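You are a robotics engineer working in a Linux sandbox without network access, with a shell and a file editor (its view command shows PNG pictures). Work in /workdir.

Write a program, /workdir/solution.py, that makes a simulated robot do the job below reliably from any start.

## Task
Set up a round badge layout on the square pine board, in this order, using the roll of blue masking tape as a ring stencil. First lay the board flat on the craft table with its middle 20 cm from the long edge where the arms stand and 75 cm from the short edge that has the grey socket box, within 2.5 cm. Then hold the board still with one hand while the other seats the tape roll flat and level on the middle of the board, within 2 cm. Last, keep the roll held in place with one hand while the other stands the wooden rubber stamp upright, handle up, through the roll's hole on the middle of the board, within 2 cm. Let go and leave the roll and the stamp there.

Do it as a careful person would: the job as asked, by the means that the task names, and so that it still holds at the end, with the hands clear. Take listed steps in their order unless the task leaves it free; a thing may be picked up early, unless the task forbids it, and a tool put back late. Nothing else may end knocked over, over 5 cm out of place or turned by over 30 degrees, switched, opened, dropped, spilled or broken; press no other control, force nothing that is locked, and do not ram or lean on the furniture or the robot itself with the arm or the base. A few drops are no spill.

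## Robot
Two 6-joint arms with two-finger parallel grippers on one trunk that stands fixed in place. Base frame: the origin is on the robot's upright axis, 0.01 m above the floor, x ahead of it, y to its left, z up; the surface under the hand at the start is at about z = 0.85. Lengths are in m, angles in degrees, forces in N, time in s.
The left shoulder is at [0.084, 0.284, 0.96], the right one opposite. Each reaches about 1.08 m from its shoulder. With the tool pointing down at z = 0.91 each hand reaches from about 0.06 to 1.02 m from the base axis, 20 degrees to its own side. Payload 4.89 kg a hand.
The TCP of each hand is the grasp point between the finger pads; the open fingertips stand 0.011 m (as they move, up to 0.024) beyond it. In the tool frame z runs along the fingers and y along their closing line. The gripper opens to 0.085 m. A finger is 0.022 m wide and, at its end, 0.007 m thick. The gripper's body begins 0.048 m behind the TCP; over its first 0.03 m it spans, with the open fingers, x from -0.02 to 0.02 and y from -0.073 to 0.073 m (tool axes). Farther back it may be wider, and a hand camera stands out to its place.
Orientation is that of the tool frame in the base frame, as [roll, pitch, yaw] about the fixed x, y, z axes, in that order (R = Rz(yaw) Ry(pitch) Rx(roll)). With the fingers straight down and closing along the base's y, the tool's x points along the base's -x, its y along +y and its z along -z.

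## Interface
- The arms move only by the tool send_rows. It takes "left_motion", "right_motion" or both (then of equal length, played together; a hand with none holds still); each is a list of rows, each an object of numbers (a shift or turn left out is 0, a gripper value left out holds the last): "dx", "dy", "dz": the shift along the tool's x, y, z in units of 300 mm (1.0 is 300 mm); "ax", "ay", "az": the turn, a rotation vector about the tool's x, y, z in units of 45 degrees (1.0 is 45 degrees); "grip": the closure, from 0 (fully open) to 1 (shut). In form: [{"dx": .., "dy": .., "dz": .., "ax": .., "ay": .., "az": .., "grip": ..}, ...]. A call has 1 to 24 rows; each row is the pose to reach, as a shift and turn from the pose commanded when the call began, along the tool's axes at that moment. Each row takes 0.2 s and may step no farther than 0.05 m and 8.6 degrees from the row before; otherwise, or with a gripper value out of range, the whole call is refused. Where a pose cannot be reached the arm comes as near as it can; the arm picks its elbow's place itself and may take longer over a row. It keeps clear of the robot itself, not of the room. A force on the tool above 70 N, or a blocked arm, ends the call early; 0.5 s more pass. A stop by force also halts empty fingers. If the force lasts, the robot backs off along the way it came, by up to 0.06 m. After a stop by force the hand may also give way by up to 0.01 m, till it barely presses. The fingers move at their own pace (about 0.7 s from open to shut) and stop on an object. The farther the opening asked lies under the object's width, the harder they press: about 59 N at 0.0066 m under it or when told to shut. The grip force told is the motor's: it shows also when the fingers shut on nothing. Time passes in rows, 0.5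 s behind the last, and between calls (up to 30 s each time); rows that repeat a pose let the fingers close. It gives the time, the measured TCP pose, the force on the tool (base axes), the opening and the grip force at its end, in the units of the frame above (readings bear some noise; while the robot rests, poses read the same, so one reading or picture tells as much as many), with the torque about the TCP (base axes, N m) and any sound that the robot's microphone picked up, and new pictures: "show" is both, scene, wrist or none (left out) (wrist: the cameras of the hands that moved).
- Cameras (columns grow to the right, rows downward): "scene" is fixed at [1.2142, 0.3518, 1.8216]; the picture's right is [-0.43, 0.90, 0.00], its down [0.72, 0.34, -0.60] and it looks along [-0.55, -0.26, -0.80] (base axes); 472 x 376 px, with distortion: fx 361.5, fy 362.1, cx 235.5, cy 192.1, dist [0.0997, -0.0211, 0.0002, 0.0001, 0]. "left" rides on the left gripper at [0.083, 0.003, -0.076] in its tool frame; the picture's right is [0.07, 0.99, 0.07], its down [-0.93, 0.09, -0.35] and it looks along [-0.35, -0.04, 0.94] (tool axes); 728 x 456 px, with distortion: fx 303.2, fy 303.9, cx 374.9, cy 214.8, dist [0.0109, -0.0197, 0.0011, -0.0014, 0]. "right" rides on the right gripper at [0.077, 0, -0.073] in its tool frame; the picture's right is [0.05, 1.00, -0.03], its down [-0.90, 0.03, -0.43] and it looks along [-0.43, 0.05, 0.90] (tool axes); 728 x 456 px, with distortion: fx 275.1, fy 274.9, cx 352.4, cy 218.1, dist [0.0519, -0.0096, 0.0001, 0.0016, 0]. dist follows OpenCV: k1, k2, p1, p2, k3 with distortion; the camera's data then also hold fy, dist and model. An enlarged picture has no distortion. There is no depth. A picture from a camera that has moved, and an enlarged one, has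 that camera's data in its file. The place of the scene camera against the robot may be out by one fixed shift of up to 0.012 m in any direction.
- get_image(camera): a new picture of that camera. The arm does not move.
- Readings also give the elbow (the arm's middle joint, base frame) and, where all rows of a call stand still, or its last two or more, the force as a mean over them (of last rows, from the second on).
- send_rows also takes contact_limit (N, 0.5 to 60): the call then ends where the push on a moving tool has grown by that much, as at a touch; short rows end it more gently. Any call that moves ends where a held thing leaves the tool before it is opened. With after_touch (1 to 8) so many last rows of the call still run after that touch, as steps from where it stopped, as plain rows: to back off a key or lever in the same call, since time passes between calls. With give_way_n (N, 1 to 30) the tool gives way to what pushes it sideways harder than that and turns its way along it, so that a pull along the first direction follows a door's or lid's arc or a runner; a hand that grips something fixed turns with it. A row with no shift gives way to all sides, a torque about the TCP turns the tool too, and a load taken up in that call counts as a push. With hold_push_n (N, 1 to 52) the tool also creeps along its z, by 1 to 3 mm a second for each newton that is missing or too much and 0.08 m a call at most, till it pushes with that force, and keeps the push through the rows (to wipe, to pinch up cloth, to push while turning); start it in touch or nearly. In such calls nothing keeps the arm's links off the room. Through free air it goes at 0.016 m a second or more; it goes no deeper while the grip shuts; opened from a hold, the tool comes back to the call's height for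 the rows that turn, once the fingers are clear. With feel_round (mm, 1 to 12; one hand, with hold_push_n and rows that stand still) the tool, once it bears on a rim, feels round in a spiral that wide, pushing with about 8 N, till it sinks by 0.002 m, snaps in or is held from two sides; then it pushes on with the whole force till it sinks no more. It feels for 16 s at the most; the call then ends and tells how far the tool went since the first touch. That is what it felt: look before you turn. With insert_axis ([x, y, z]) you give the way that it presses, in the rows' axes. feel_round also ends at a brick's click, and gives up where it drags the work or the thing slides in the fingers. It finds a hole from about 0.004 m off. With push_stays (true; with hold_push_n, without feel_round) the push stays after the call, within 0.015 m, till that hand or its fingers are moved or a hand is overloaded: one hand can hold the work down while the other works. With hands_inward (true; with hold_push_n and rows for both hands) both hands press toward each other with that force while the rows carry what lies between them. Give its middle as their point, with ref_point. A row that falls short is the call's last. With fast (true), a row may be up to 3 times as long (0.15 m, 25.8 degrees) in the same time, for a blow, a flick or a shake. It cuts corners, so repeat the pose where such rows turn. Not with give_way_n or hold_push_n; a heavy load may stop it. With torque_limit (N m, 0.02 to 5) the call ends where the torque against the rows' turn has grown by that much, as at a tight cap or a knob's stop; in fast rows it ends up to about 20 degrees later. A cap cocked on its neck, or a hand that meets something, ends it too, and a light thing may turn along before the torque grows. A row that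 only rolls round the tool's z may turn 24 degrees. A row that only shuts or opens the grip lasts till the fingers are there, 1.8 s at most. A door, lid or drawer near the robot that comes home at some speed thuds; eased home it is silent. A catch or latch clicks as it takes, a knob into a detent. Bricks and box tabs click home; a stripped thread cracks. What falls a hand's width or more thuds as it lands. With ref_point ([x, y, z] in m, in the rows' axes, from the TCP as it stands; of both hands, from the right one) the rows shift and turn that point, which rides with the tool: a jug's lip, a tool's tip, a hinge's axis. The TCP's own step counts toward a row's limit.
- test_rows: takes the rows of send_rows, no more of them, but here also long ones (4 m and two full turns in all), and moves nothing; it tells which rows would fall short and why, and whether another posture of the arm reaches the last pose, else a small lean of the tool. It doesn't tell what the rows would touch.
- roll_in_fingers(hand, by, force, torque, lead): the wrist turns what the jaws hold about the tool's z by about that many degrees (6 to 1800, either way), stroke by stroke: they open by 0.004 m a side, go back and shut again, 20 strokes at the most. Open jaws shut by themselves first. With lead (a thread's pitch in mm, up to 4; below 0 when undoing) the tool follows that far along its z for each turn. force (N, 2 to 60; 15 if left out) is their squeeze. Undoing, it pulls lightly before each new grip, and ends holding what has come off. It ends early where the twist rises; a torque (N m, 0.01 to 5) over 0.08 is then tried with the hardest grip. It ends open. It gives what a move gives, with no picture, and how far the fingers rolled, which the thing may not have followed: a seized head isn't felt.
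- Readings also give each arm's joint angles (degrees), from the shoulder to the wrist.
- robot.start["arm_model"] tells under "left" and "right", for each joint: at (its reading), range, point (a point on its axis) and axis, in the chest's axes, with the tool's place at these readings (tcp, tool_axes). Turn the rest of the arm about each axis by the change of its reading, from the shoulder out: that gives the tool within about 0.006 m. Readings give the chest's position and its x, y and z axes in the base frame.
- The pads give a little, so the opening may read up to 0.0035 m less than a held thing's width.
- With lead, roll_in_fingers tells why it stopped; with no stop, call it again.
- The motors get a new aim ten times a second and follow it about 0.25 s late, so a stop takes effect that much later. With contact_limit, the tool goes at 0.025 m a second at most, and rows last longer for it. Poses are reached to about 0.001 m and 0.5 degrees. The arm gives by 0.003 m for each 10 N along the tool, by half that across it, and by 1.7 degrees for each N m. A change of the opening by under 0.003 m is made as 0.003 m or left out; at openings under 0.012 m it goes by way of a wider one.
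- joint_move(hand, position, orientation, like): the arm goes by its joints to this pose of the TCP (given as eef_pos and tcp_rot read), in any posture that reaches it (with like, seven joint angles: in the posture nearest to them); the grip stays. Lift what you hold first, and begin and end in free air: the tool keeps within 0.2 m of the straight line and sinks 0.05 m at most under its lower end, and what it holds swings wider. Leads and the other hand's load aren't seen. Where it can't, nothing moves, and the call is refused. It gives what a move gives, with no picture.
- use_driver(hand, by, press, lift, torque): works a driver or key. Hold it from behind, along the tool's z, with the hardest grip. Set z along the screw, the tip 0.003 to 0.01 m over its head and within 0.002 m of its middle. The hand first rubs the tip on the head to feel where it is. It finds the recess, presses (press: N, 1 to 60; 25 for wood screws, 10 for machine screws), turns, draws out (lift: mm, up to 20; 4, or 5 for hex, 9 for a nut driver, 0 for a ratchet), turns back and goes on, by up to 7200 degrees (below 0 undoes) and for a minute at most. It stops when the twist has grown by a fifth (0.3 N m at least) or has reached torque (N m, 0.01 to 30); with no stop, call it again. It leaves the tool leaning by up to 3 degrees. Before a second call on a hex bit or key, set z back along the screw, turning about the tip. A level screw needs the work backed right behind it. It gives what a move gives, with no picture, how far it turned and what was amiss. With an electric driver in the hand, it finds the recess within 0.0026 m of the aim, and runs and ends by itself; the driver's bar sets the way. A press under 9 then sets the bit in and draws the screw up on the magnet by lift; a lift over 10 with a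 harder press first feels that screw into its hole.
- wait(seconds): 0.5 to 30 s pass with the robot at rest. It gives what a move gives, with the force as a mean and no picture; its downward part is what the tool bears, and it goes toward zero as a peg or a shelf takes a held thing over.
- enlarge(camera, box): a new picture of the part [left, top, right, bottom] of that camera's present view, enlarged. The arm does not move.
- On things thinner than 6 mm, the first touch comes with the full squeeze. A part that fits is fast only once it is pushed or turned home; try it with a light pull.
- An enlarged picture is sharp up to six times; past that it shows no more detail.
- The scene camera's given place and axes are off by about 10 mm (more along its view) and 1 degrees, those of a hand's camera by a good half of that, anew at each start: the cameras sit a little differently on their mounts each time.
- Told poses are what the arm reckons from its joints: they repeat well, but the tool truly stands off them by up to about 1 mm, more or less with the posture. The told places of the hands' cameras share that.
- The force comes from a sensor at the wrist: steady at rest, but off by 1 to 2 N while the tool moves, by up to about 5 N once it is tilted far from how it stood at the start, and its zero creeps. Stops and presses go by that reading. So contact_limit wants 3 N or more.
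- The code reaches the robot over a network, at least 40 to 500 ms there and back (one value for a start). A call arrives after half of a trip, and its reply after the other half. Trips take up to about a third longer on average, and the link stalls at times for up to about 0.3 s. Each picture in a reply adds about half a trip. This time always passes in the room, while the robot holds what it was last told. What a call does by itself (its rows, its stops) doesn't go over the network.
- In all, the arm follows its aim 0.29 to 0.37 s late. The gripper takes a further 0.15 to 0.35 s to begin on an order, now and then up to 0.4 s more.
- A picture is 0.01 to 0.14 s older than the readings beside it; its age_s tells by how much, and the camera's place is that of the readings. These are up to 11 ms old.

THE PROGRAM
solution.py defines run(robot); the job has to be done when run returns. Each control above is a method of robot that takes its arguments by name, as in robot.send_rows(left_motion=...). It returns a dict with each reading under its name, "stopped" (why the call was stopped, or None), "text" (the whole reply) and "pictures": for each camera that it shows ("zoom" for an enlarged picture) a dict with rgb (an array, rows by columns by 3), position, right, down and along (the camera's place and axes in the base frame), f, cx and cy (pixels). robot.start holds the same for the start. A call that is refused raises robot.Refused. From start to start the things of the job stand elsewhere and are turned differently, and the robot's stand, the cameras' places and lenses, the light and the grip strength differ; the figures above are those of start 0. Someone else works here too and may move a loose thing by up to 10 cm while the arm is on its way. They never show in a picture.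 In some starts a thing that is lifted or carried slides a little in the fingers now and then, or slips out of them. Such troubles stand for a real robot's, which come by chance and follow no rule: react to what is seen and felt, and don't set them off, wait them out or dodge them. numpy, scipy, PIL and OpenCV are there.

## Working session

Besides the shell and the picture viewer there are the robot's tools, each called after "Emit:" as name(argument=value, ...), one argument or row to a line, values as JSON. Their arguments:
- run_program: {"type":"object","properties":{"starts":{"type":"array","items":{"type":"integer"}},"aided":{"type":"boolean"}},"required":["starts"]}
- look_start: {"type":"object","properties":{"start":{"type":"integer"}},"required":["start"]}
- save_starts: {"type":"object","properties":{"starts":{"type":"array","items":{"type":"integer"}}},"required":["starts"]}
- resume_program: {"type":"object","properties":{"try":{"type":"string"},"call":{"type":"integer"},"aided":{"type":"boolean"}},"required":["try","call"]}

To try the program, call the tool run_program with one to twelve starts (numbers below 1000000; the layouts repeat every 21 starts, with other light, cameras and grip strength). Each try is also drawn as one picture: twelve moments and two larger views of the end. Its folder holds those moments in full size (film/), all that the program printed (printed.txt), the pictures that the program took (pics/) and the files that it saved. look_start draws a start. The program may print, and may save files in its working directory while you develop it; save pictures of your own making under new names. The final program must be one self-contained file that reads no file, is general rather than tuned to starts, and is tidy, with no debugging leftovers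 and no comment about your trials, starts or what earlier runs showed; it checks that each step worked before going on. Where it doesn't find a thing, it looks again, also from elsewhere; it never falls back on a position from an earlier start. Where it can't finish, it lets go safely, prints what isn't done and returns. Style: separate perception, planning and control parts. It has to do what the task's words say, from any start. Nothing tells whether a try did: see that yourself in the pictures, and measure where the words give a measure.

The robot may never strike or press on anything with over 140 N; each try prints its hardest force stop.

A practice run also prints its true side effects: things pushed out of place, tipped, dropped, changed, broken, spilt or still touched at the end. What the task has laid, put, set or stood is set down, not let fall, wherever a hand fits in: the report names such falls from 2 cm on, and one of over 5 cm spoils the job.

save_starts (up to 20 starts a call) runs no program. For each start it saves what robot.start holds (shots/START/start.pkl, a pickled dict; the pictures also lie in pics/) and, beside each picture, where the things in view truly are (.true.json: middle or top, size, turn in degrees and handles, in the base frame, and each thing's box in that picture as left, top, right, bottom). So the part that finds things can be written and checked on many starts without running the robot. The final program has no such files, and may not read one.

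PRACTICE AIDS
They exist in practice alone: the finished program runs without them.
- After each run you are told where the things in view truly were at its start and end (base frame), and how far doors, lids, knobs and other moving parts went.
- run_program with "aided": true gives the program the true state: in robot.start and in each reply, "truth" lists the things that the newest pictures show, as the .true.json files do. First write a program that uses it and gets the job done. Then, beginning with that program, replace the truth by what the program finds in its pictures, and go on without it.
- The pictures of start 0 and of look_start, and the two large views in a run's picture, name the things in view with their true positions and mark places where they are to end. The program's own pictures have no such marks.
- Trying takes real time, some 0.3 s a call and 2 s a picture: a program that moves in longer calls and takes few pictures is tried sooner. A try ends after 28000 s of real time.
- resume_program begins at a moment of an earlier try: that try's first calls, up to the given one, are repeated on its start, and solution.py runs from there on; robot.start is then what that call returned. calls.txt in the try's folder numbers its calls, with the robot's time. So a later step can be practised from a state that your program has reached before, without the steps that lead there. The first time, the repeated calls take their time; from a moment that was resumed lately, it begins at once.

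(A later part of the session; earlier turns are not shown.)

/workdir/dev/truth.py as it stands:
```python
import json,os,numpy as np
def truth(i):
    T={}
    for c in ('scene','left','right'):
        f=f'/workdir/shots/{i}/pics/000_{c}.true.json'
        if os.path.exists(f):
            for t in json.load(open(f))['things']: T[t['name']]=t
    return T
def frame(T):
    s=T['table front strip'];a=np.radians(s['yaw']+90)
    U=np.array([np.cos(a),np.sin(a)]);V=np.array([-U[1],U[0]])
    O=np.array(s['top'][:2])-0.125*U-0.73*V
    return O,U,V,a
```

```bash
cd /workdir && cat src/p1_arm.py src/p2_space.py src/p3_push.py
```

```text
# ======================================================================================
# Planning
# ======================================================================================

LINK_RADIUS = 0.05


class ArmModel:
    """Reach and shape of one arm, in the elbow-up posture in which it works."""

    def __init__(self, start, hand):
        model = start["arm_model"][hand]
        point, axis = np.array(model["point"]), np.array(model["axis"])
        self.base = point[0] + start["chest position"]
        self.upper = length(np.cross(point[3] - point[1], axis[1]))
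        self.fore = length(np.cross(point[4] - point[3], axis[1]))
        self.aside = (point[5] - point[0]) @ axis[1]
        self.wrist = abs((point[6] - point[5]) @ axis[5])
        self.tool = abs((model["tcp"] - point[5]) @ axis[6])

    def _chain(self, poses):
        axes = tool_axes(poses)
        top = poses[:, :3] - self.tool * axes[:, :, 2]
        out = top[:, :2] - self.base[:2]
        swing = bearing(out) - np.degrees(np.arcsin(np.clip(self.aside / length(out), -1, 1)))
        across = at_height(heading(swing + 90), 0)
        link = unit(np.cross(axes[:, :, 2], across))
        wrist = top - self.wrist * link - self.aside * across
        return axes, top, swing, across, link, wrist

    def unwound(self, poses):
        """The poses with that of their equivalent yaws to which the wrist can turn."""
        swing = self._chain(poses)[2]
        return np.c_[poses[:, :3], swing + wrapped(poses[:, 3] - swing), poses[:, 4:]]

    def slack(self, poses):
        """How far each pose lies inside the arm's reach; 10 degrees at the wrist count as 1 cm."""
        axes, _, swing, across, link, wrist = self._chain(poses)
        sideways = np.degrees(np.arcsin((axes[:, :, 2] * across).sum(1)))
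        roll = np.degrees(np.arctan2((link * axes[:, :, 1]).sum(1), -(link * axes[:, :, 0]).sum(1)))
        roll = swing - poses[:, 3] + wrapped(roll - swing + poses[:, 3])
        stretch = length(wrist - self.base)
        return np.minimum.reduce([self.upper + self.fore - 0.006 - stretch, stretch - 0.25,
                                  (170 - np.abs(roll)) / 1000, (56 - np.abs(sideways)) / 1000])

    def links(self, poses):
        """Centres (pose, ball, 3) of balls round the wrist and the forearm."""
        _, top, _, across, link, wrist = self._chain(poses)
        stretch = np.minimum(length(wrist - self.base), self.upper + self.fore)[:, None]
        outward = unit(wrist - self.base)
        along = (stretch ** 2 + self.upper ** 2 - self.fore ** 2) / (2 * stretch)
        rise = np.sqrt(np.maximum(self.upper ** 2 - along ** 2, 0))
        elbow = self.base + along * outward + rise * np.cross(outward, across)
        centres = [top - part * self.wrist * link for part in (0.4, 0.8, 1.2)]
        centres += [wrist + part * self.aside * across for part in (0.7, 0.4, 0.1, -0.15)]
        centres += [wrist + part * (elbow - wrist) for part in (0.12, 0.24, 0.36, 0.5)]
        return np.stack(centres, 1)


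NO_LOAD = np.zeros((0, 4))
PARKED = {"left": make_pose((0.52, 0.44), 1.19), "right": make_pose((0.52, -0.44), 1.19)}

# Costs: one is what an extra push is worth, TOUCH_COST what a touch by mistake is.
TOUCH_COST, MOST_COST = 10.0, 30.0


@dataclass
class Hand:
    """One hand as it is, or as it would be: its pose, its opening and balls round its load."""
    name: str
    arm: ArmModel
    pose: np.ndarray
    opening: float
    load: np.ndarray
    out_of_reach: list = field(default_factory=list)

    def balls(self, poses):
        poses = np.atleast_2d(poses)
        own = np.vstack([finger_balls(self.opening), BARREL_BALLS, self.load])
        centres = poses[:, None, :3] + own[:, :3] @ tool_axes(poses).transpose(0, 2, 1)
        links = self.arm.links(poses)
        return np.hstack([centres, links]), np.r_[own[:, 3], np.full(links.shape[1], LINK_RADIUS)]

    def parked(self):
        return replace(self, pose=PARKED[self.name], load=NO_LOAD)


def nearer_hand(hands, points):
    return min(hands.values(), key=lambda hand: np.max(length(points - hand.arm.base[:2])))


def crowding(gaps, wanted):
    """Zero where all gaps are as wide as wanted, one at a touch and more for an overlap."""
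    return np.maximum(1 - (gaps / wanted).min(-1), 0) ** 2


def pose_cost(scene, hand, other, poses, handled=()):
    """The cost of each pose for coming near things, the other hand or the end of the reach."""
    poses = np.atleast_2d(poses)
    centres, radii = hand.balls(poses)
    wanted = 0.014 + 0.45 * radii
    cost = crowding(scene.clutter_distance(centres) - radii, wanted)
    for kind in {Roll, Stamp} - set(handled):
        cost += crowding(scene.things[kind].distance(centres) - radii, wanted)
    bulky = radii > (0.019 if Table in handled else 0)
    above = centres[..., 2] - scene.ground(centres[..., :2]) - radii
    cost += crowding(above[:, bulky], wanted[bulky])
    (other_centres,), other_radii = other.balls(other.pose)
    near = (length(centres[:, ::4, None] - other_centres[::4]) < 0.3).any((1, 2))
    apart = (cdist(centres[near].reshape(-1, 3), other_centres) - 1.2 * other_radii).min(1)
    cost[near] += crowding(apart.reshape(-1, len(radii)) - radii, wanted)
    cost += 2 * crowding(hand.arm.slack(poses)[:, None], 0.012)
    for pose in hand.out_of_reach:
        cost += 0.4 * np.exp(-(effort(pose, poses) / 0.04) ** 2)
    return TOUCH_COST * cost


def effort(start, poses):
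    """The way from one pose to others; 360 degrees count as 0.5 m."""
    return length((poses - start)[..., :3]) + length((poses - start)[..., 3:]) / 720


def plan_route(scene, hand, other, goal, handled=()):
    """Poses between which straight moves take the hand to the goal, clear of everything."""
    random, parts = np.random.default_rng(0), np.linspace(0, 1, 13)[1:, None]
    straight = np.array([hand.pose, hand.pose, (hand.pose + goal) / 2, goal, goal])
    top = straight[:, 2].max()

    def risk(poses):
        """A load may fall, so it stays low and well over the table."""
        inside_edge = scene.table.local(poses[..., :2])
        return 25 * np.maximum(poses[..., 2] - top, 0) + TOUCH_COST * crowding(inside_edge, 0.1)

    def cheapest(routes):
        legs = routes[:, :-1, None] + parts * np.diff(routes, axis=1)[:, :, None]
        touches = pose_cost(scene, hand, other, legs.reshape(-1, 6), handled).reshape(legs.shape[:3])
        costs = touches + risk(legs) if len(hand.load) else touches
        ways = effort(routes[:, :-1], routes[:, 1:])
        best = (costs.max((1, 2)) + (ways * (1 + 10 * costs.mean(2))).sum(1)).argmin()
        return routes[best], costs[best].max(), touches[best].max()

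    routes = [straight]
    for rise, back in product(np.arange(0, 0.3, 0.04), (-0.07, 0, 0.07, 0.15, 0.25)):
        routes.append(straight.copy())
        routes[-1][1:4, 2] = top + rise
        routes[-1][2, 0] -= back
    route, worst, touch = cheapest(np.array(routes))
    for spread in np.geomspace(1.5, 0.1, 30):
        if worst < 0.2:
            break
        routes = np.repeat([route], 30, 0)
        routes[1:, 1:4] += (spread * random.normal(size=(29, 3, 6)) * [0.07, 0.07, 0.05, 25, 8, 0]
                            * (random.random((29, 3, 1)) < 0.6))
        route, worst, touch = cheapest(routes)
    at_start, at_goal = pose_cost(scene, hand, other, straight[[0, -1]], handled)
    if touch > max(TOUCH_COST, 1.3 * at_start, 1.3 * min(at_goal, MOST_COST)):
        raise Trouble(f"the {hand.name} hand has no free way")
    return route


def plan_look(scene, hand, other, camera, point, distance, tried):
    """A pose for a free view down on the point, at an angle to those already tried."""
    angles = np.array(list(product(range(-180, 181, 15), range(-10, 41, 10), (-20, -10, 0, 10, 20))))
    poses = np.c_[np.zeros(angles.shape), angles]
    axes = tool_axes(poses)
    sights = axes @ camera.sight
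    eyes = point - distance * sights
    poses[:, :3] = eyes - axes @ camera.eye
    along = np.linspace(0.03, distance - 0.09, 6)[:, None]
    beam = np.c_[camera.eye + along * camera.sight, 0.2 * along]
    cost = (pose_cost(scene, hand, other, poses) + 6 * length(sights[:, :2]) ** 2
            + 0.1 * pose_cost(scene, replace(hand, load=beam), other, poses, (Roll, Stamp))
            + effort(hand.pose, poses))
    for eye in tried:
        cost += 5 * np.exp(-(length(sights - unit(point - eye)) / 0.45) ** 2)
    return poses[cost.argmin()]


# The board is pushed by its edge with both open fingers, along arcs on which it cannot
# slide off them: the way may bend so much a metre and slant so much from square to the edge.
MOST_BEND, MOST_SLANT = 150, 11
PUSH_RUN_UP, PUSH_HOVER, PUSH_GAP = 0.014, 0.05, 0.003


@dataclass
class Pushes:
    """Arcs between board poses: where each begins, the way it pushes, its slant, turn and length."""
    start: np.ndarray
    direction: np.ndarray
    slant: np.ndarray
    turn: np.ndarray
    way: np.ndarray

    @classmethod
    def joining(cls, starts, ends):
        chord, turn = ends[:, :2] - starts[:, :2], wrapped(ends[:, 2] - starts[:, 2], 90)
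        slant = wrapped(bearing(chord) - turn / 2 - starts[:, 2], 90)
        return cls(starts[:, :2], bearing(chord) - turn / 2 - slant, slant, turn,
                   length(chord) / np.sinc(turn / 360))

    def along(self, count):
        """The board's middle and the pushing direction at so many points of each arc."""
        parts = np.linspace(0, 1, count)
        turn = self.turn[:, None] * parts
        chord = self.way[:, None] * parts * np.sinc(turn / 360)
        course = heading((self.direction + self.slant)[:, None] + turn / 2)
        return self.start[:, None] + chord[..., None] * course, self.direction[:, None] + turn


def board_cost_map(scene, low, high, cell=0.004, step=3):
    """A function that tells what board poses cost for nearing things or the table's edge."""
    points = [scene.clutter_outlines]
    for kind in (Roll, Stamp):
        if scene.ground(scene.things[kind].xy) == scene.table.z:
            points.append(scene.things[kind].xy + circle(kind.radius, 0)[0][:, :2])
    points, grid = np.vstack(points), plane_grid(low, high, cell)
    gaps = np.array([cKDTree(turned(points, -yaw)).query(turned(grid, -yaw), p=np.inf)[0]
                     for yaw in range(0, 91, step)]) - BOARD_HALF * scene.things[Board].scale
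    costs = (1.2 * crowding(gaps[..., None], 0.015)
             + 3 * crowding(scene.table.local(grid)[..., :1] - 0.05, 0.05))

    def cost(middles, yaws):
        index = [yaws % 90 / step, *np.moveaxis((middles - low) / cell, -1, 0)]
        return ndimage.map_coordinates(costs, index, order=1, mode="nearest")
    return cost


def best_stroke(scene, hands, start, end):
    """The cost, the hand and its poses, fingertips on the table, for one push."""
    push = Pushes.joining(start[None], end[None])
    (middles,), (directions,) = push.along(3 + int(push.way[0] / 0.025))
    behind = BOARD_HALF * scene.things[Board].scale + FINGER_HALF_WIDTH
    # Set the fingers to either side of the line along which the force has to act.
    aside = -np.radians(BOARD_HALF * push.slant[0] + 0.007 * push.turn[0] / push.way[0])
    track = middles + turned([-behind, np.clip(aside, -0.028, 0.028)], directions)
    track = np.vstack([track[0] - PUSH_RUN_UP * heading(directions[0]), track])
    directions = np.r_[directions[0], directions]
    hand = replace(nearer_hand(hands, track), opening=FULL_OPENING)
    strokes = []
    for half_turns, lean in product(range(-3, 4), (0, 12, 24, -12)):
        yaws = directions + 180 * half_turns
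        if np.abs(yaws).max() < 200:
            angles = np.c_[yaws, np.tile([lean * (-1) ** half_turns, 0], (len(yaws), 1))]
            stroke = fingertips_at(at_height(track, scene.table.z), angles, FULL_OPENING)
            strokes.append(np.vstack([stroke, raised(stroke[[0, -1]], PUSH_HOVER)]))
    strokes = np.array(strokes)
    costs = pose_cost(scene, hand, hands[OTHER[hand.name]].parked(), strokes.reshape(-1, 6), (Table,))
    costs = (costs.reshape(strokes.shape[:2]).max(1) + (strokes[:, 0, 4] / 40) ** 2
             + np.abs(strokes[:, 0, 3]) / 2000)
    return costs.min(), hand.name, strokes[costs.argmin(), :-2]


def plan_push(scene, hands):
    """The first of the pushes that best bring the board to its mark: hand, poses and outcome."""
    board, random = scene.things[Board], np.random.default_rng(0)
    low, high = np.minimum(board.xy, scene.mark) - 0.11, np.maximum(board.xy, scene.mark) + 0.11
    board_cost = board_cost_map(scene, low - 0.04, high + 0.04)
    misses = np.vstack([[0, 0], 0.004 * heading(np.arange(30, 360, 90)),
                        0.008 * heading(np.arange(0, 360, 45))])
    goals = np.array([[*(scene.mark + miss), yaw] for miss in misses
                      for yaw in board.yaw + np.arange(0, 90, 4.5)])
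    stops = np.c_[random.uniform(low, high, (900, 2)), random.uniform(0, 90, 900)]
    stops[:150, 2] = board.yaw
    nodes = np.vstack([[*board.xy, board.yaw], goals, stops[board_cost(stops[:, :2], stops[:, 2]) < 3]])
    last = np.arange(1, len(goals) + 1)
    source, target = np.nonzero(~np.eye(len(nodes), dtype=bool))
    pushes = Pushes.joining(nodes[source], nodes[target])
    steady = ((np.abs(pushes.slant) < MOST_SLANT) & (np.abs(pushes.turn) < MOST_BEND * pushes.way)
              & (pushes.way > 0.006) & ~np.isin(source, last))
    source, target = source[steady], target[steady]
    pushes = Pushes.joining(nodes[source], nodes[target])
    swept = board_cost(*pushes.along(16))
    costs = (1 + pushes.way + 0.3 * (pushes.slant / MOST_SLANT) ** 2 + swept.max(1) + swept.mean(1)
             + 0.3 * (pushes.turn / pushes.way / MOST_BEND) ** 2)
    graph = csr_matrix((costs, (source, target)), (len(nodes),) * 2)
    # The hand's cost is only worked out for the pushes of a chain that looks best so far.
    strokes, best, least = {}, None, np.inf
    for _ in range(400):
        totals, before = dijkstra(graph, indices=0, return_predecessors=True)
        totals = totals[last] + 80 * length(goals[:, :2] - scene.mark)
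        total, node = totals.min(), last[totals.argmin()]
        if total >= least - 0.15:
            break
        while node != 0:
            link = before[node], node
            if link not in strokes:
                strokes[link] = best_stroke(scene, hands, *nodes[list(link)])
                graph[link] += strokes[link][0]
                total += strokes[link][0]
            node = before[node]
        if total < least:
            best, least = link, total
    if best is None or strokes[best][0] > 2 * TOUCH_COST:
        raise Trouble("there is no free way to push the board")
    end = nodes[best[1]]
    return *strokes[best][1:], Board(scale=board.scale).placed(end[:2], scene.table.z, end[2])
```

```bash
cd /workdir && cat src/p4_grip.py src/r1_motion.py
```

```text
@dataclass
class Handling:
    """How a thing is taken: the opening before, its width in the grip, the heights to come from."""
    opening: float
    width: float
    empty_hover: float
    loaded_hover: float


HANDLING = {Roll: Handling(0.046, ROLL_OUTER - ROLL_HOLE, 0.075, 0.03),
            Stamp: Handling(0.058, 2 * KNOB_RADIUS, 0.065, ROLL_HEIGHT + 0.018)}
GRIP_YAWS = np.arange(0, 360, 10)
TURN_COST, REGRIP_COST = 1 / 300, 7
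HOLD_HOVER = 0.045


@dataclass
class Grasp:
    """A thing in a hand: how it stood when the hand had this pose."""
    thing: Thing
    pose: np.ndarray

    def thing_at(self, pose):
        turn = tool_axes(pose) @ tool_axes(self.pose).T
        foot = pose[:3] + turn @ (self.thing.foot - self.pose[:3])
        return replace(self.thing, foot=foot, axes=turn @ self.thing.axes)

    def pose_for(self, goal):
        turn = goal.axes @ self.thing.axes.T
        return np.r_[goal.foot + turn @ (self.pose[:3] - self.thing.foot),
                     tool_angles(turn @ tool_axes(self.pose))]

    def load(self):
        """Balls round the thing, in the tool frame."""
        centres = self.thing.world(self.thing.balls[:, :3])
        return np.c_[(centres - self.pose[:3]) @ tool_axes(self.pose), self.thing.balls[:, 3]]


def grip_poses(hand, thing, pitch):
    """Poses, pitched so much against the thing, that hold the stamp's knob or the roll's wall."""
    angles = np.array([[yaw, pitch, 0] for yaw in GRIP_YAWS], float)
    along = tool_axes(np.c_[angles, angles])[:, :, 2]
    if isinstance(thing, Stamp):
        own = np.c_[Stamp.knob - 0.006 * along, angles]
    else:
        to_wall = (ROLL_OUTER + ROLL_HOLE) / 2 * heading(angles[:, 0] + 90)
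        tips = [at_height(side * to_wall + 0.01 * along[:, :2], 0.003) for side in (1, -1)]
        own = np.vstack([fingertips_at(points, angles, HANDLING[Roll].width) for points in tips])
    return hand.arm.unwound(np.c_[thing.world(own[:, :3]), tool_angles(thing.axes @ tool_axes(own))])


def grip_pitches(thing):
    """The pitches against the thing with which a hand comes from above."""
    lean = 45 if thing.tilt < 45 else 60
    return [pitch for pitch in range(-140, 141, 10) if abs(abs(pitch) - thing.tilt) < lean]


def grip_cost(scene, hand, other, kind, poses):
    """The cost of coming down to each pose, or leaving it, with the fingers open."""
    handling = HANDLING[kind]
    both = np.vstack([poses, raised(poses, handling.empty_hover)])
    costs = pose_cost(scene, replace(hand, opening=handling.opening, load=NO_LOAD), other, both,
                      (Table, kind))
    return costs.reshape(2, -1).max(0) + (length(poses[:, 4:]) / 60) ** 2


def pick_options(scene, hand, other, thing, pitch):
    """Poses in which to take the thing, raised till the fingers clear the ground, and their costs."""
    picks = grip_poses(hand, thing, pitch)
    just_clear = at_height(picks[:, :2], scene.ground(picks[:, :2]) + 0.002)
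    lowest = fingertips_at(just_clear, picks[:, 3:], HANDLING[type(thing)].width)[:, 2]
    too_low = np.maximum(lowest - picks[:, 2], 0)
    picks[:, 2] += too_low
    costs = (grip_cost(scene, hand, other, type(thing), picks) + 0.3 * effort(hand.pose, picks)
             + (too_low / 0.01) ** 4)
    if isinstance(thing, Stamp):
        # The fingers centre the block along their closing line; its length needs that most.
        costs += (tool_axes(picks)[:, :, 1] @ thing.axes[:, 1]) ** 2
    return picks, costs


def place_cost(scene, hand, other, kind, poses):
    return grip_cost(scene, hand, other, kind, poses) + 5 * length(poses[:, :3] - hand.arm.base)


def plan_transfers(scene, hand, other, goal):
    """Ways to bring a thing to its goal, best first: cost, pick and place.

    A level goal may be reached with any yaw.
    """
    thing, ways = scene.things[type(goal)], []
    for pitch in grip_pitches(thing):
        if goal.level and abs(pitch) > 80:
            continue
        picks, taking = pick_options(scene, hand, other, thing, pitch)
        places = grip_poses(hand, goal, pitch)
        total = (taking[:, None] + place_cost(scene, hand, other, type(goal), places)
                 + TURN_COST * np.abs(picks[:, None, 3] - places[:, 3]))
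        grip = np.arange(len(picks)) // (len(GRIP_YAWS) if goal.level else 1)
        total[grip[:, None] != grip] = np.inf
        ways += zip(total.min(0), picks[total.argmin(0)], places)
    return sorted((way for way in ways if way[0] < MOST_COST), key=lambda way: way[0])


def plan_pick(scene, hand, other, goal):
    ways = plan_transfers(scene, hand, other, goal)
    if not ways:
        raise Trouble(f"there is no room to grip the {goal.name}")
    return ways[0][1]


def plan_place(scene, hand, other, grasp, goal):
    """The pose in which to set down the thing that the hand holds."""
    turns = GRIP_YAWS if goal.level else (-10, 0, 10)
    poses = hand.arm.unwound(np.array([grasp.pose_for(goal.spun(turn)) for turn in turns]))
    costs = (place_cost(scene, hand, other, type(goal), poses)
             + TURN_COST * np.abs(poses[:, 3] - hand.pose[3]))
    if costs.min() > MOST_COST:
        raise Trouble(f"there is no room to set the {goal.name} down")
    return poses[costs.argmin()]


def hold_poses(thing):
    """Poses in which the shut fingertips bear on the thing's rim and lean away from its middle."""
    poses = []
    for yaw, lean, side in product(range(-195, 196, 15), (12, 22, 32, 42), (1, -1)):
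        outward = heading(yaw - 90 * side - thing.yaw)
        if isinstance(thing, Board):
            to_rim = min((BOARD_HALF - 0.018) / np.abs(outward).max(), 0.1)
            point = at_height(to_rim * outward, BOARD_HEIGHT)
        else:
            point = at_height((ROLL_OUTER - 0.011) * outward, ROLL_HEIGHT)
        poses.append([*thing.world(point), yaw, 0, side * lean])
    return fingertips_at(*np.hsplit(np.array(poses), 2), 0)


def plan_teamwork(scene, hands, goal, held):
    """The hand that brings a thing to its goal, the hand that holds the one there, and its pose."""
    poses, best, least = hold_poses(scene.things[held]), None, 4 * TOUCH_COST
    both = np.vstack([poses, raised(poses, HOLD_HOVER)])
    nearer, handling = nearer_hand(hands, scene.things[type(goal)].xy), HANDLING[type(goal)]
    for worker, crossing in ((nearer, 0), (hands[OTHER[nearer.name]], TOUCH_COST / 2)):
        holder = hands[OTHER[worker.name]]
        for cost, pick, place in plan_transfers(scene, worker, holder.parked(), goal)[:40]:
            if crossing + cost >= least:
                break
            at_work = [replace(worker, pose=pose, opening=handling.opening) for pose in (pick, place)]
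            at_work.append(replace(worker, pose=raised(place, handling.loaded_hover),
                                   opening=handling.width, load=Grasp(goal, place).load()))
            holding = [pose_cost(scene, replace(holder, opening=0), other, both, (Table, held))
                       for other in at_work]
            totals = (crossing + cost + np.reshape(holding, (-1, len(poses))).max(0)
                      + (poses[:, 5] / 60) ** 2 + 0.5 * effort(holder.pose, poses))
            if totals.min() < least:
                best, least = (worker, holder, poses[totals.argmin()]), totals.min()
    if best is None:
        raise Trouble(f"there is no room for the hands at the {kind.name} and the {held.name}")
    return best


def free_spot(scene, near):
    """A place on the table with room round it."""
    spots = plane_grid((0.08, 0.1), (0.25, 1.4), 0.02).reshape(-1, 2)
    points = at_height(scene.table.place(spots), scene.table.z + MAP_HEIGHTS[0])
    gaps = np.c_[scene.clutter_distance(points), scene.things[Board].distance(points), spots[:, 0]]
    return points[(3 * crowding(gaps, 0.14) + length(points[:, :2] - near)).argmin(), :2]


def plan_setting_aside(scene, hands, regrip_cost):
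    """A hand and a goal for the stamp: standing on a free spot, or else lying ready to hand there."""
    stamp, ways = scene.things[Stamp], []
    spot = free_spot(scene, stamp.xy)
    lying = max((Stamp.tipped(angles, over_origin=0) for angles in Stamp.lying_angles),
                key=lambda posture: posture.axes[2] @ stamp.axes[2])
    for hand, (posture, extra) in product(hands.values(), ((Stamp(), 0), (lying, regrip_cost))):
        handle_to_arm = bearing(hand.arm.base[:2] - spot) - bearing(lying.axes[:2, 2])
        goal = posture.placed(spot, scene.table.z, handle_to_arm)
        ways += [(cost + extra, hand, goal)
                 for cost, _, _ in plan_transfers(scene, hand, hands[OTHER[hand.name]].parked(), goal)]
    if not ways:
        raise Trouble("there is no room to grip the stamp")
    return min(ways, key=lambda way: way[0])[1:]


# ======================================================================================
# Control
# ======================================================================================

MOST_ROWS, ROW_SHIFT, ROW_TURN = 24, 0.3, 45
FREE_STEP, CARRY_STEP, GUARDED_STEP, FEELING_STEP = 0.035, 0.02, 0.005, 0.0015
LIGHT_TOUCH = 4.5


class Arms:
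    """Moves the hands and keeps their state up to date."""

    def __init__(self, robot):
        self.robot, self.reading = robot, robot.start
        self.hands = {name: Hand(name, ArmModel(robot.start, name), np.zeros(6), 0.0, NO_LOAD)
                      for name in HANDS}
        self.read(robot.start)

    def read(self, reading):
        self.reading = reading
        for name, hand in self.hands.items():
            pose = pose_from_reading(reading, name)
            pose[3] = hand.pose[3] + wrapped(pose[3] - hand.pose[3])
            hand.pose, hand.opening = pose, np.clip(reading[f"{name}_width"], 0, FULL_OPENING)

    def upward_force(self, hand):
        return self.reading[f"{hand.name}_ft_force"][2]

    def play(self, paths, opening=None, **options):
        """Send each named hand through its poses; why it was stopped, or None."""
        for first in range(0, max(map(len, paths.values())), MOST_ROWS):
            motions = {}
            for name, path in paths.items():
                start, poses = self.hands[name].pose, path[first:first + MOST_ROWS]
                shifts = (poses[:, :3] - start[:3]) @ tool_axes(start) / ROW_SHIFT
                turns = Rotation.from_matrix(tool_axes(start).T @ tool_axes(poses))
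                values = np.c_[shifts, turns.as_rotvec(degrees=True) / ROW_TURN].tolist()
                grip = {} if opening is None else {"grip": float(1 - opening / FULL_OPENING)}
                motions[f"{name}_motion"] = [dict(zip(("dx", "dy", "dz", "ax", "ay", "az"), row), **grip)
                                             for row in values]
            try:
                self.read(self.robot.send_rows(**motions, **options))
            except self.robot.Refused as refusal:
                raise Trouble(f"a move was refused: {refusal}") from refusal
            if self.reading["stopped"]:
                return self.reading["stopped"]
            if "hold_push_n" not in options:
                for name, path in paths.items():
                    self.check_arrival(self.hands[name], path[:first + MOST_ROWS][-1])
        return None

    @staticmethod
    def check_arrival(hand, aim):
        turn = Rotation.from_matrix(tool_axes(hand.pose).T @ tool_axes(aim)).magnitude()
        if length((hand.pose - aim)[:3]) > 0.012 or np.degrees(turn) > 2.5:
            hand.out_of_reach.append(aim)
            raise Trouble(f"the {hand.name} hand fell short")

    def move(self, hand, poses, step=FREE_STEP, **options):
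        path = between(np.vstack([hand.pose, poses]), step)
        return self.play({hand.name: np.vstack([path, path[-1]])}, **options)

    def move_both(self, poses):
        starts = np.array([self.hands[name].pose for name in HANDS])
        count = max(len(between(pair, FREE_STEP)) for pair in np.stack([starts, poses], 1))
        parts = np.r_[np.arange(1, count + 1) / count, 1][:, None]
        return self.play({name: start + parts * (end - start)
                          for name, start, end in zip(HANDS, starts, poses)})

    def stay(self, hand, rows, **options):
        return self.play({hand.name: np.tile(hand.pose, (rows, 1))}, **options)

    def set_opening(self, hand, opening):
        if abs(hand.opening - opening) > 0.003:
            self.stay(hand, 3, opening=opening)

    def lower(self, hand, pose, beyond):
        """Go down to the pose and so far beyond; how far above it a touch came, or None."""
        slowly = between(np.array([raised(pose, 0.007), raised(pose, -beyond)]), FEELING_STEP)
        path = np.vstack([between(np.array([hand.pose, raised(pose, hand.pose[2] - pose[2]),
                                            raised(pose, 0.007)]), GUARDED_STEP), slowly])
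        if self.play({hand.name: path}, contact_limit=LIGHT_TOUCH):
            return hand.pose[2] - pose[2]
        return None

    def lift(self, hand, by):
        return self.move(hand, raised(hand.pose, by), 0.01)

    def picture(self, hand):
        picture = self.robot.get_image(camera=hand.name)["pictures"][hand.name]
        view = View(picture, hand.name, hand.pose, hand.opening)
        other = self.hands[OTHER[hand.name]]
        (centres,), radii = other.balls(other.pose)
        view.hide(centres, radii + 0.004)
        return view
```

```bash
cd /workdir && cat src/r2_job.py; cat dev/lib.py dev/inject.py
```

```text
# Poses of the left and the right hand that show the table's near half from all sides.
SURVEY = np.array([
    [[0.66, 0.76, 1.20, -15, 5, 0], [0.66, -0.02, 1.20, -15, 5, 0]],
    [[0.62, 0.55, 1.20, 0, 0, 0], [0.62, -0.15, 1.20, 0, 0, 0]],
    [[0.64, 0.33, 1.20, 0, 10, 0], [0.64, -0.35, 1.20, 0, 10, 0]],
    [[0.62, 0.10, 1.20, 10, -8, 0], [0.62, -0.58, 1.20, 10, -8, 0]],
    [[0.75, 0.05, 1.19, 70, 15, -10], [0.75, -0.65, 1.19, 60, 10, -10]],
    [[0.88, 0.10, 1.19, 125, 30, -10], [0.90, -0.60, 1.19, 120, 25, -10]],
    [[0.93, 0.33, 1.19, 135, 30, -10], [0.93, -0.35, 1.19, 140, 30, -10]],
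    [[0.85, 0.58, 1.19, 90, 10, -18], [0.86, -0.15, 1.19, 110, 15, -22]],
    [[0.76, 0.45, 1.19, 20, 0, 0], [0.76, -0.30, 1.19, 20, 0, 0]],
])
SURVEY_SHIFTS = np.array([[0, 0], [-0.05, 0.07], [-0.04, -0.09]])
LOOK_DISTANCE = {Board: 0.29, Roll: 0.2, Stamp: 0.22}
HOLDING_FORCE, JAM_FORCE = 8, 15
MOST_ROUNDS = 16


class Job:
    """The steps of the job; each checks its own outcome."""

    def __init__(self, robot):
        self.arms = Arms(robot)
        self.hands = self.arms.hands
        self.scene, self.cameras = None, {}
        self.steps = {Board: self.lay_board, Roll: self.seat_roll, Stamp: self.stand_stamp}
        self.done = set()

    def other(self, hand):
        return self.hands[OTHER[hand.name]]

    # Getting about

    def travel(self, hand, goal, carried=()):
        route = plan_route(self.scene, hand, self.other(hand), goal, carried)
        stopped = self.arms.move(hand, route[1:], CARRY_STEP if carried else FREE_STEP)
        if stopped:
            raise Trouble(stopped)

    def park(self, hand):
        if effort(hand.pose, PARKED[hand.name]) > 0.02:
            self.travel(hand, PARKED[hand.name])

    # Looking

    def sweep(self, shift):
        """Views of both hands' cameras from high above everything on the table."""
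        self.arms.move_both([make_pose(self.hands[name].pose, SURVEY[0, 0, 2]) for name in HANDS])
        views = []
        for poses in SURVEY + make_pose(shift, 0):
            with suppress(Trouble):
                self.arms.move_both(poses)
            views += [self.arms.picture(hand) for hand in self.hands.values()]
        return views

    def survey(self):
        for shift in SURVEY_SHIFTS:
            views = self.sweep(shift)
            self.cameras = {name: Camera([view for view in views if view.hand == name]) for name in HANDS}
            table = find_table(views, self.cameras["right"].features)
            if table is None or not shows_socket_box(views, table):
                continue
            things = {kind: best_guess(likely_places(kind(), views, WORKSPACE, table.z), views)
                      for kind in self.steps}
            if all(things.values()):
                self.scene = Scene(table, things, height_map(views, table, things[Board]))
                return
        raise Trouble("the table's corner, the board, the roll or the stamp was not found")

    def view(self, hand):
        view = self.arms.picture(hand)
        self.cameras[hand.name].adjust(view)
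        return view

    def locate(self, hand, kind):
        """Measure where the thing is now; look from other places until it is found."""
        views = []
        for farther, within in ((0, 0.04), (0.08, 0.14), (0.08, 0.2), (0.12, 0.3), (0.12, 0.3)):
            opened = replace(hand, opening=FULL_OPENING)
            self.travel(hand, plan_look(self.scene, opened, self.other(hand), self.cameras[hand.name],
                                        self.scene.things[kind].foot, LOOK_DISTANCE[kind] + farther,
                                        [view.place for view in views]))
            self.arms.set_opening(hand, opened.opening)
            views.append(self.view(hand))
            if (self.scene.update(kind, views[-1:], within)
                    or len(views) > 1 and self.scene.update(kind, views, within)):
                return self.scene.things[kind]
        raise Trouble(f"the {kind.name} was not found again")

    def review(self):
        """With the hands clear, see which steps still hold and where the next step's thing is."""
        for kind in self.steps:
            hand = nearer_hand(self.hands, self.scene.things[kind].xy)
            self.park(self.other(hand))
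            self.locate(hand, kind)
            if not self.scene.in_place(kind):
                self.done.discard(kind)
            if kind not in self.done:
                return

    # Step 1: the board

    def push_board(self):
        """Make one push toward the mark; returns the hand that made it."""
        name, stroke, outcome = plan_push(self.scene, self.hands)
        hand = self.hands[name]
        self.park(self.other(hand))
        self.arms.set_opening(hand, FULL_OPENING)
        self.travel(hand, raised(stroke[0], PUSH_HOVER))
        touch = self.arms.lower(hand, stroke[0], 0.005) or 0.0
        if touch < BOARD_HEIGHT / 2:
            stroke = raised(stroke, touch + PUSH_GAP)
            self.arms.move(hand, stroke[0])
            if not self.scene.contradicts(Board, self.view(hand)):
                self.arms.move(hand, stroke[1:], 0.02, contact_limit=JAM_FORCE)
                self.scene.things[Board] = outcome
                self.arms.move(hand, hand.pose + make_pose(0.008 * unit(stroke[-2, :2] - stroke[-1, :2]), 0.002))
        self.arms.lift(hand, PUSH_HOVER)
        return hand

    def lay_board(self):
        for _ in range(10):
            if length(self.scene.things[Board].xy - self.scene.mark) < 0.55 * BOARD_TOLERANCE:
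                return
            self.locate(self.push_board(), Board)
        raise Trouble("the board does not come to its mark")

    # Holding and carrying

    @contextmanager
    def holding(self, hand, kind, pose):
        """Keep the thing pressed down at its rim, with shut fingers in this pose."""
        self.park(self.other(hand))
        self.arms.set_opening(hand, 0)
        self.travel(hand, raised(pose, HOLD_HOVER))
        least_force = self.arms.upward_force(hand) + HOLDING_FORCE / 3
        try:
            touch = self.arms.lower(hand, pose, 0.007)
            if touch is None or touch > 0.007:
                raise Trouble(f"the {kind.name} is not under the holding hand")
            self.arms.stay(hand, 5, hold_push_n=HOLDING_FORCE, push_stays=True,
                           insert_axis=(-tool_axes(hand.pose)[2]).tolist())
            if self.arms.upward_force(hand) < least_force:
                raise Trouble(f"the {kind.name} is not held")
            yield
            if self.arms.upward_force(hand) < least_force:
                raise Trouble(f"the hold on the {kind.name} was lost")
        finally:
            self.arms.lift(hand, 0.025)

    def grip(self, hand, kind, pose, wary):
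        """Go down to the pose and shut the fingers; whether they hold the thing."""
        handling = HANDLING[kind]
        touch = self.arms.lower(hand, pose, 0) or 0.0
        if touch < BOARD_HEIGHT and not (wary and self.scene.contradicts(kind, self.view(hand))):
            if touch:
                self.arms.lift(hand, 0.003)
            self.arms.set_opening(hand, 0)
            if abs(hand.opening - handling.width) < 0.007:
                return True
            self.arms.set_opening(hand, handling.opening)
        self.arms.move(hand, raised(pose, handling.empty_hover), CARRY_STEP)
        return False

    def take(self, hand, goal):
        """Grip a thing so that it can be set down at its goal, once two looks agree on its place."""
        kind = type(goal)
        handling, confirmed = HANDLING[kind], False
        self.arms.set_opening(hand, handling.opening)
        for attempt in range(7):
            expected = self.scene.things[kind]
            pick = plan_pick(self.scene, hand, self.other(hand), goal)
            self.travel(hand, raised(pick, handling.empty_hover))
            ready = self.scene.update(kind, [self.view(hand)], 0.12) or confirmed
            thing = self.scene.things[kind] if ready else self.locate(hand, kind)
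            if abs(thing.tilt - expected.tilt) > 45:
                raise Trouble(f"the {kind.name} has tipped")
            unmoved = length(thing.foot - expected.foot) < 0.007
            confirmed = unmoved and not ready
            pick[:3] += thing.world(kind.grip_centre) - expected.world(kind.grip_centre)
            if ready and unmoved and self.grip(hand, kind, pick, wary=attempt < 3):
                return Grasp(thing, hand.pose)
        raise Trouble(f"the {kind.name} could not be gripped")

    def sight_grasp(self, hand, grasp):
        """The grasp as the cameras near it show it now, since things slide in the fingers."""
        expected = grasp.thing_at(hand.pose)
        views = [self.view(each) for each in self.hands.values()
                 if length(each.pose[:3] - expected.foot) < 0.2]
        if sum(share_in_sight(expected, view) for view in views) < 0.35:
            return grasp
        seen = find_in_hand(expected, views, hand.pose)
        if seen is None:
            raise Trouble(f"the {expected.name} has turned in the fingers")
        return Grasp(seen, hand.pose)

    def set_down(self, hand, grasp, goal):
        """Carry the gripped thing over its goal and lower it till it bears there."""
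        kind = type(goal)
        handling = HANDLING[kind]

        def check_grip():
            if hand.opening < handling.width / 2:
                raise Trouble(f"the {kind.name} slipped out of the fingers")

        def hover():
            check_grip()
            hand.load = grasp.load()
            pose = plan_place(self.scene, hand, self.other(hand), grasp, goal)
            self.travel(hand, raised(pose, handling.loaded_hover), (kind,))
            check_grip()
            return pose

        for again in range(3):
            self.arms.lift(hand, 0.03)
            place = hover()
            seen = self.sight_grasp(hand, grasp)
            if again or length(seen.thing_at(hand.pose).foot - grasp.thing_at(hand.pose).foot) > 0.004:
                grasp = seen
                place = hover()
            touch = self.arms.lower(hand, place, 0.012)
            check_grip()
            if touch is not None and -0.008 < touch < 0.012:
                return
        raise Trouble(f"the {kind.name} does not come down in its place")

    def bring(self, hand, goal):
        """Fetch a thing, set it down at its goal, or else where it was, and let go of it."""
        kind = type(goal)
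        handling = HANDLING[kind]
        grasp = self.take(hand, goal)
        try:
            self.set_down(hand, grasp, goal)
            placed = goal.spun(grasp.thing_at(hand.pose).yaw - goal.yaw)
            self.scene.things[kind] = replace(placed, support=grasp.thing.support)
        except Trouble:
            if hand.opening > handling.width / 2:
                with suppress(Trouble):
                    self.travel(hand, raised(grasp.pose, handling.loaded_hover), (kind,))
                self.arms.lower(hand, raised(hand.pose, grasp.pose[2] - hand.pose[2]), 0.02)
            below = grasp.thing_at(hand.pose).xy
            self.scene.things[kind] = kind(at_height(below, self.scene.ground(below)))
            raise
        finally:
            self.arms.set_opening(hand, handling.opening)
            hand.load = NO_LOAD
            self.arms.lift(hand, handling.empty_hover)

    # Steps 2 and 3: the roll and the stamp

    def set_stamp_aside(self):
        """Stand a stamp that has fallen over, or is in the way, on a free place of the table."""
        for regrip_cost in (REGRIP_COST, MOST_COST):
            hand, goal = plan_setting_aside(self.scene, self.hands, regrip_cost)
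            self.park(self.other(hand))
            self.bring(hand, goal)
            if self.locate(hand, Stamp).tilt < MOST_TILT:
                return
        raise Trouble("the stamp does not stand")

    def seat_roll(self):
        goal = Roll(self.scene.board_middle)
        if length(self.scene.things[Stamp].xy - goal.xy) < Roll.radius + Stamp.radius:
            self.set_stamp_aside()
        worker, holder, pose = plan_teamwork(self.scene, self.hands, goal, Board)
        with self.holding(holder, Board, pose):
            self.bring(worker, goal)

    def stand_stamp(self):
        if self.scene.things[Stamp].tilt > 5 * MOST_TILT:
            self.set_stamp_aside()
        goal = Stamp(self.scene.things[Roll].foot)
        worker, holder, pose = plan_teamwork(self.scene, self.hands, goal, Roll)
        with self.holding(holder, Roll, pose):
            goal.foot = self.locate(worker, Roll).foot
            if not self.scene.in_place(Roll):
                raise Trouble("the tape roll has left its place")
            self.bring(worker, goal)

    # The whole job

    def undone(self):
        return [kind for kind in self.steps if kind not in self.done]

    def work(self):
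        """Do the steps in their order, with a review after each step and each setback."""
        self.survey()
        for round_number in range(MOST_ROUNDS):
            try:
                if round_number:
                    self.review()
                if not self.undone():
                    return
                kind = self.undone()[0]
                self.steps[kind]()
                self.done.add(kind)
            except Trouble as trouble:
                print(f"Setback: {trouble}.")
        raise Trouble("there were too many setbacks")

    def withdraw(self):
        if self.scene:
            for hand in sorted(self.hands.values(), key=lambda hand: -hand.pose[2]):
                with suppress(Trouble):
                    self.park(hand)


def run(robot):
    job = Job(robot)
    try:
        job.work()
        print("Done: the board is on its mark, with the tape roll and the stamp on its middle.")
    except Trouble as trouble:
        missing = ", ".join(f"placing the {kind.name}" for kind in job.undone())
        print(f"Not done: {missing or 'the last check'}, because {trouble}.")
    job.withdraw()
import glob,pickle,sys,time
sys.path.insert(0,'/workdir/dev')
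for f in sorted(glob.glob('/workdir/src/*.py')): exec(compile(open(f).read(),f,'exec'))
from truth import truth,frame
from sheet import sheet
np.set_printoptions(suppress=True,precision=4,linewidth=200)
def tr(i):
    T={}
    for k in range(i%21+84,-1,-21):
        if k<100: T.update(truth(k))
    return T
def load_survey(i):
    R=pickle.load(open(sorted(glob.glob(f'/workdir/runs/*_start{i}/survey.pkl'))[-1],'rb'))
    return {h:[View(r['pictures'][h],h,pose_from_reading(r,h),r[h+'_width']) for r in R if h in r['pictures']] for h in HANDS}
def cal_survey(i):
    V=load_survey(i);M,P=pickle.load(open(f'/workdir/dev/cal{i}.pkl','rb'))
    for h in HANDS:
        for v in V[h]: v.correct(M[h])
    return V,P
def overlay(q,v,half=None,size=260):
    c=v.project(q.world([0,0,.03 if isinstance(q,Stamp) else .01]))[0]
    half=half or (q.radius+.025)*v.focal[0]/length(q.foot-v.place)*1.2
    k=size/2/half;M=np.array([[k,0,size/2-k*c[0]],[0,k,size/2-k*c[1]]],float)
    im=v.rgb[...,::-1].copy();im[v.free_depth<length(q.foot-v.place)*.8,0]=120
    im=cv2.warpAffine(im,M,(size,size),flags=cv2.INTER_CUBIC)
    p,n,o,s=measure_edges(q,v,.003)
    for a,oo,ss in zip(v.project(p)[0]@M[:,:2]+M[:,2],o,s):
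        cv2.circle(im,tuple(a.round().astype(int)),1,(0,0,255) if ss<.6 else (0,255,0) if abs(oo)<.002 else (255,0,255),-1)
    return im
def start_view(i,h):
    d=pickle.load(open(f'/workdir/shots/{i}/start.pkl','rb'));T=tr(i)
    v=View(d['pictures'][h],h,pose_from_reading(d,h),.085);O,U,W,a=frame(T);tb=Table(O,np.degrees(a),T['table front strip']['top'][2])
    balance(v,at_height(tb.place(plane_grid((.02,.02),(.3,1.4),.01)),tb.z));return v,tb,T
ALL=[0,1,2,3,4,5,6,7,8,9,10,11,12,14,15,17,19,20,28,37,39,42,43,53,55,71,88]
def load_scene(i):
    tb,th,c=pickle.load(open(f'/workdir/dev/scene{i}.pkl','rb'))
    st=pickle.load(open(f'/workdir/shots/{i}/start.pkl','rb'))
    return Scene(tb,th,c),{h:Hand(h,ArmModel(st,h),PARKED[h],.085,NO_LOAD) for h in HANDS}
class Top:
    def __init__(s,sc,k=420,lo=(.45,-.7),hi=(1.1,.75)):
        s.k=k;s.lo=np.array(lo);g=plane_grid(lo,hi,1/k);H=((sc.distances==0)*(np.arange(sc.distances.shape[2])+1)*.01).max(-1)
        ix=((g-WORKSPACE[0])/MAP_CELL).round().astype(int);H=H[ix[...,0],ix[...,1]]
        s.im=cv2.applyColorMap((H/.26*255).astype('u1'),cv2.COLORMAP_TURBO);s.im[H==0]=255;s.im[(sc.table.local(g)<0).any(-1)]=225
    def px(s,p): return ((np.asarray(p)[...,:2]-s.lo)*s.k)[...,::-1].round().astype(np.int32)
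    def line(s,p,c,t=1): cv2.polylines(s.im,[s.px(p)],False,c,t)
    def ball(s,p,r,c): cv2.circle(s.im,tuple(int(v) for v in s.px(p)),int(r*s.k),c,1)
    def thing(s,q,c):
        if isinstance(q,Board): s.line(q.world(at_height(q.corners,0)),c)
        elif isinstance(q,Roll): s.ball(q.xy,.056,c);s.ball(q.xy,.038,c)
        else: s.line(q.world(at_height(np.sign(Board.corners)*BLOCK_HALF,0)),c)
    def hand(s,h,pose,c):
        C,R=h.balls(pose)
        for p,r in list(zip(C[0],R))[:30]: s.ball(p,r,c)
def dbg(run):
    D=pickle.load(open(f'/workdir/runs/{run}/dbg.pkl','rb'))
    def view(k):
        d=D['views'][k];v=View(d['picture'],d['hand'],d['pose'],d['opening']);v.place,v.axes=d['place'],d['axes']
        if d['paper'] is not None: v.balance(d['paper'])
        z=cv2.imdecode(d['depth'],0) if 'depth' in d else 255-255*np.unpackbits(d['hidden'],axis=1)[:,:v.rgb.shape[1]];v.free_depth=np.float32(np.where(z==255,np.inf,z/250));v.truth=d['truth'];v.call=d['call'];return v
    D['view']=view;return D
def ends(run):
    f=cv2.imread(f'/workdir/runs/{run}/film.png');return f[600:]
def dbg_scene(D):
    t,th,H=D['scene'][0];return Scene(Table(**t),{globals()[k]:globals()[k](**q) for k,q in th.items()},H),{h:Hand(h,ArmModel(D['start'],h),PARKED[h],.085,NO_LOAD) for h in HANDS}
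def show(items,size=300,cols=6):
    """items: (run, view, kind, [half]) -> crop with the scene's thing at that time"""
    ims=[];C={}
    for r,k,n,*half in items:
        D=C.setdefault(r,None) or dbg(r);C[r]=D;U=[u for u in D['updates'] if u[1]==n and u[0]<=k];G=[g for g in D['grasps'] if g[0] in (k,k-1) and g[1]==n]
        q=globals()[n](**(G[0][2] if G and not any(u[0]==k for u in U) else U[-1][3]));v=D['view'](k)
        ims.append(overlay(q,v,size=size,half=half[0] if half else None))
    sheet(ims,'/workdir/view/a.png',cols,1,[f'{i[0][9:]}:{i[1]}' for i in items])

_sd=Job.set_down;_once=[]
def _drop(s,hand,grasp,goal):
    kind=type(goal)
    if kind in _RANGE and kind not in _once:
        _once.append(kind);rng=np.random.default_rng(int(abs(s.arms.robot.start['left_eef_pos'][0])*1e4)+_SEED+len(_once))
        s.arms.lift(hand,.03);hand.load=grasp.load()
        p=raised(plan_place(s.scene,hand,s.other(hand),grasp,goal),HANDLING[kind].loaded_hover);d=min(rng.uniform(*_RANGE[kind]),length(grasp.pose[:2]-p[:2]))
        p[3]+=rng.uniform(-25,25)*(kind is Stamp);p[:2]+=d*unit(grasp.pose[:2]-p[:2])
        if kind is Stamp and d>.12:
            P=p+rng.uniform(-1,1,(200,6))*[0,0,0,90,50,50];P=P[[grasp.thing_at(x).tilt>42 for x in P]]
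            p=P[(pose_cost(s.scene,hand,s.other(hand),P,(kind,))+rng.uniform(0,2,len(P))).argmin()]
        s.travel(hand,p,(kind,));_log('INJECT',round(d,3))
        s.arms.set_opening(hand,hand.opening+.01);s.arms.set_opening(hand,HANDLING[kind].opening);s.arms.lift(hand,.03);s.arms.set_opening(hand,0)
        raise Trouble('injected')
    return _sd(s,hand,grasp,goal)
Job.set_down=_drop
```

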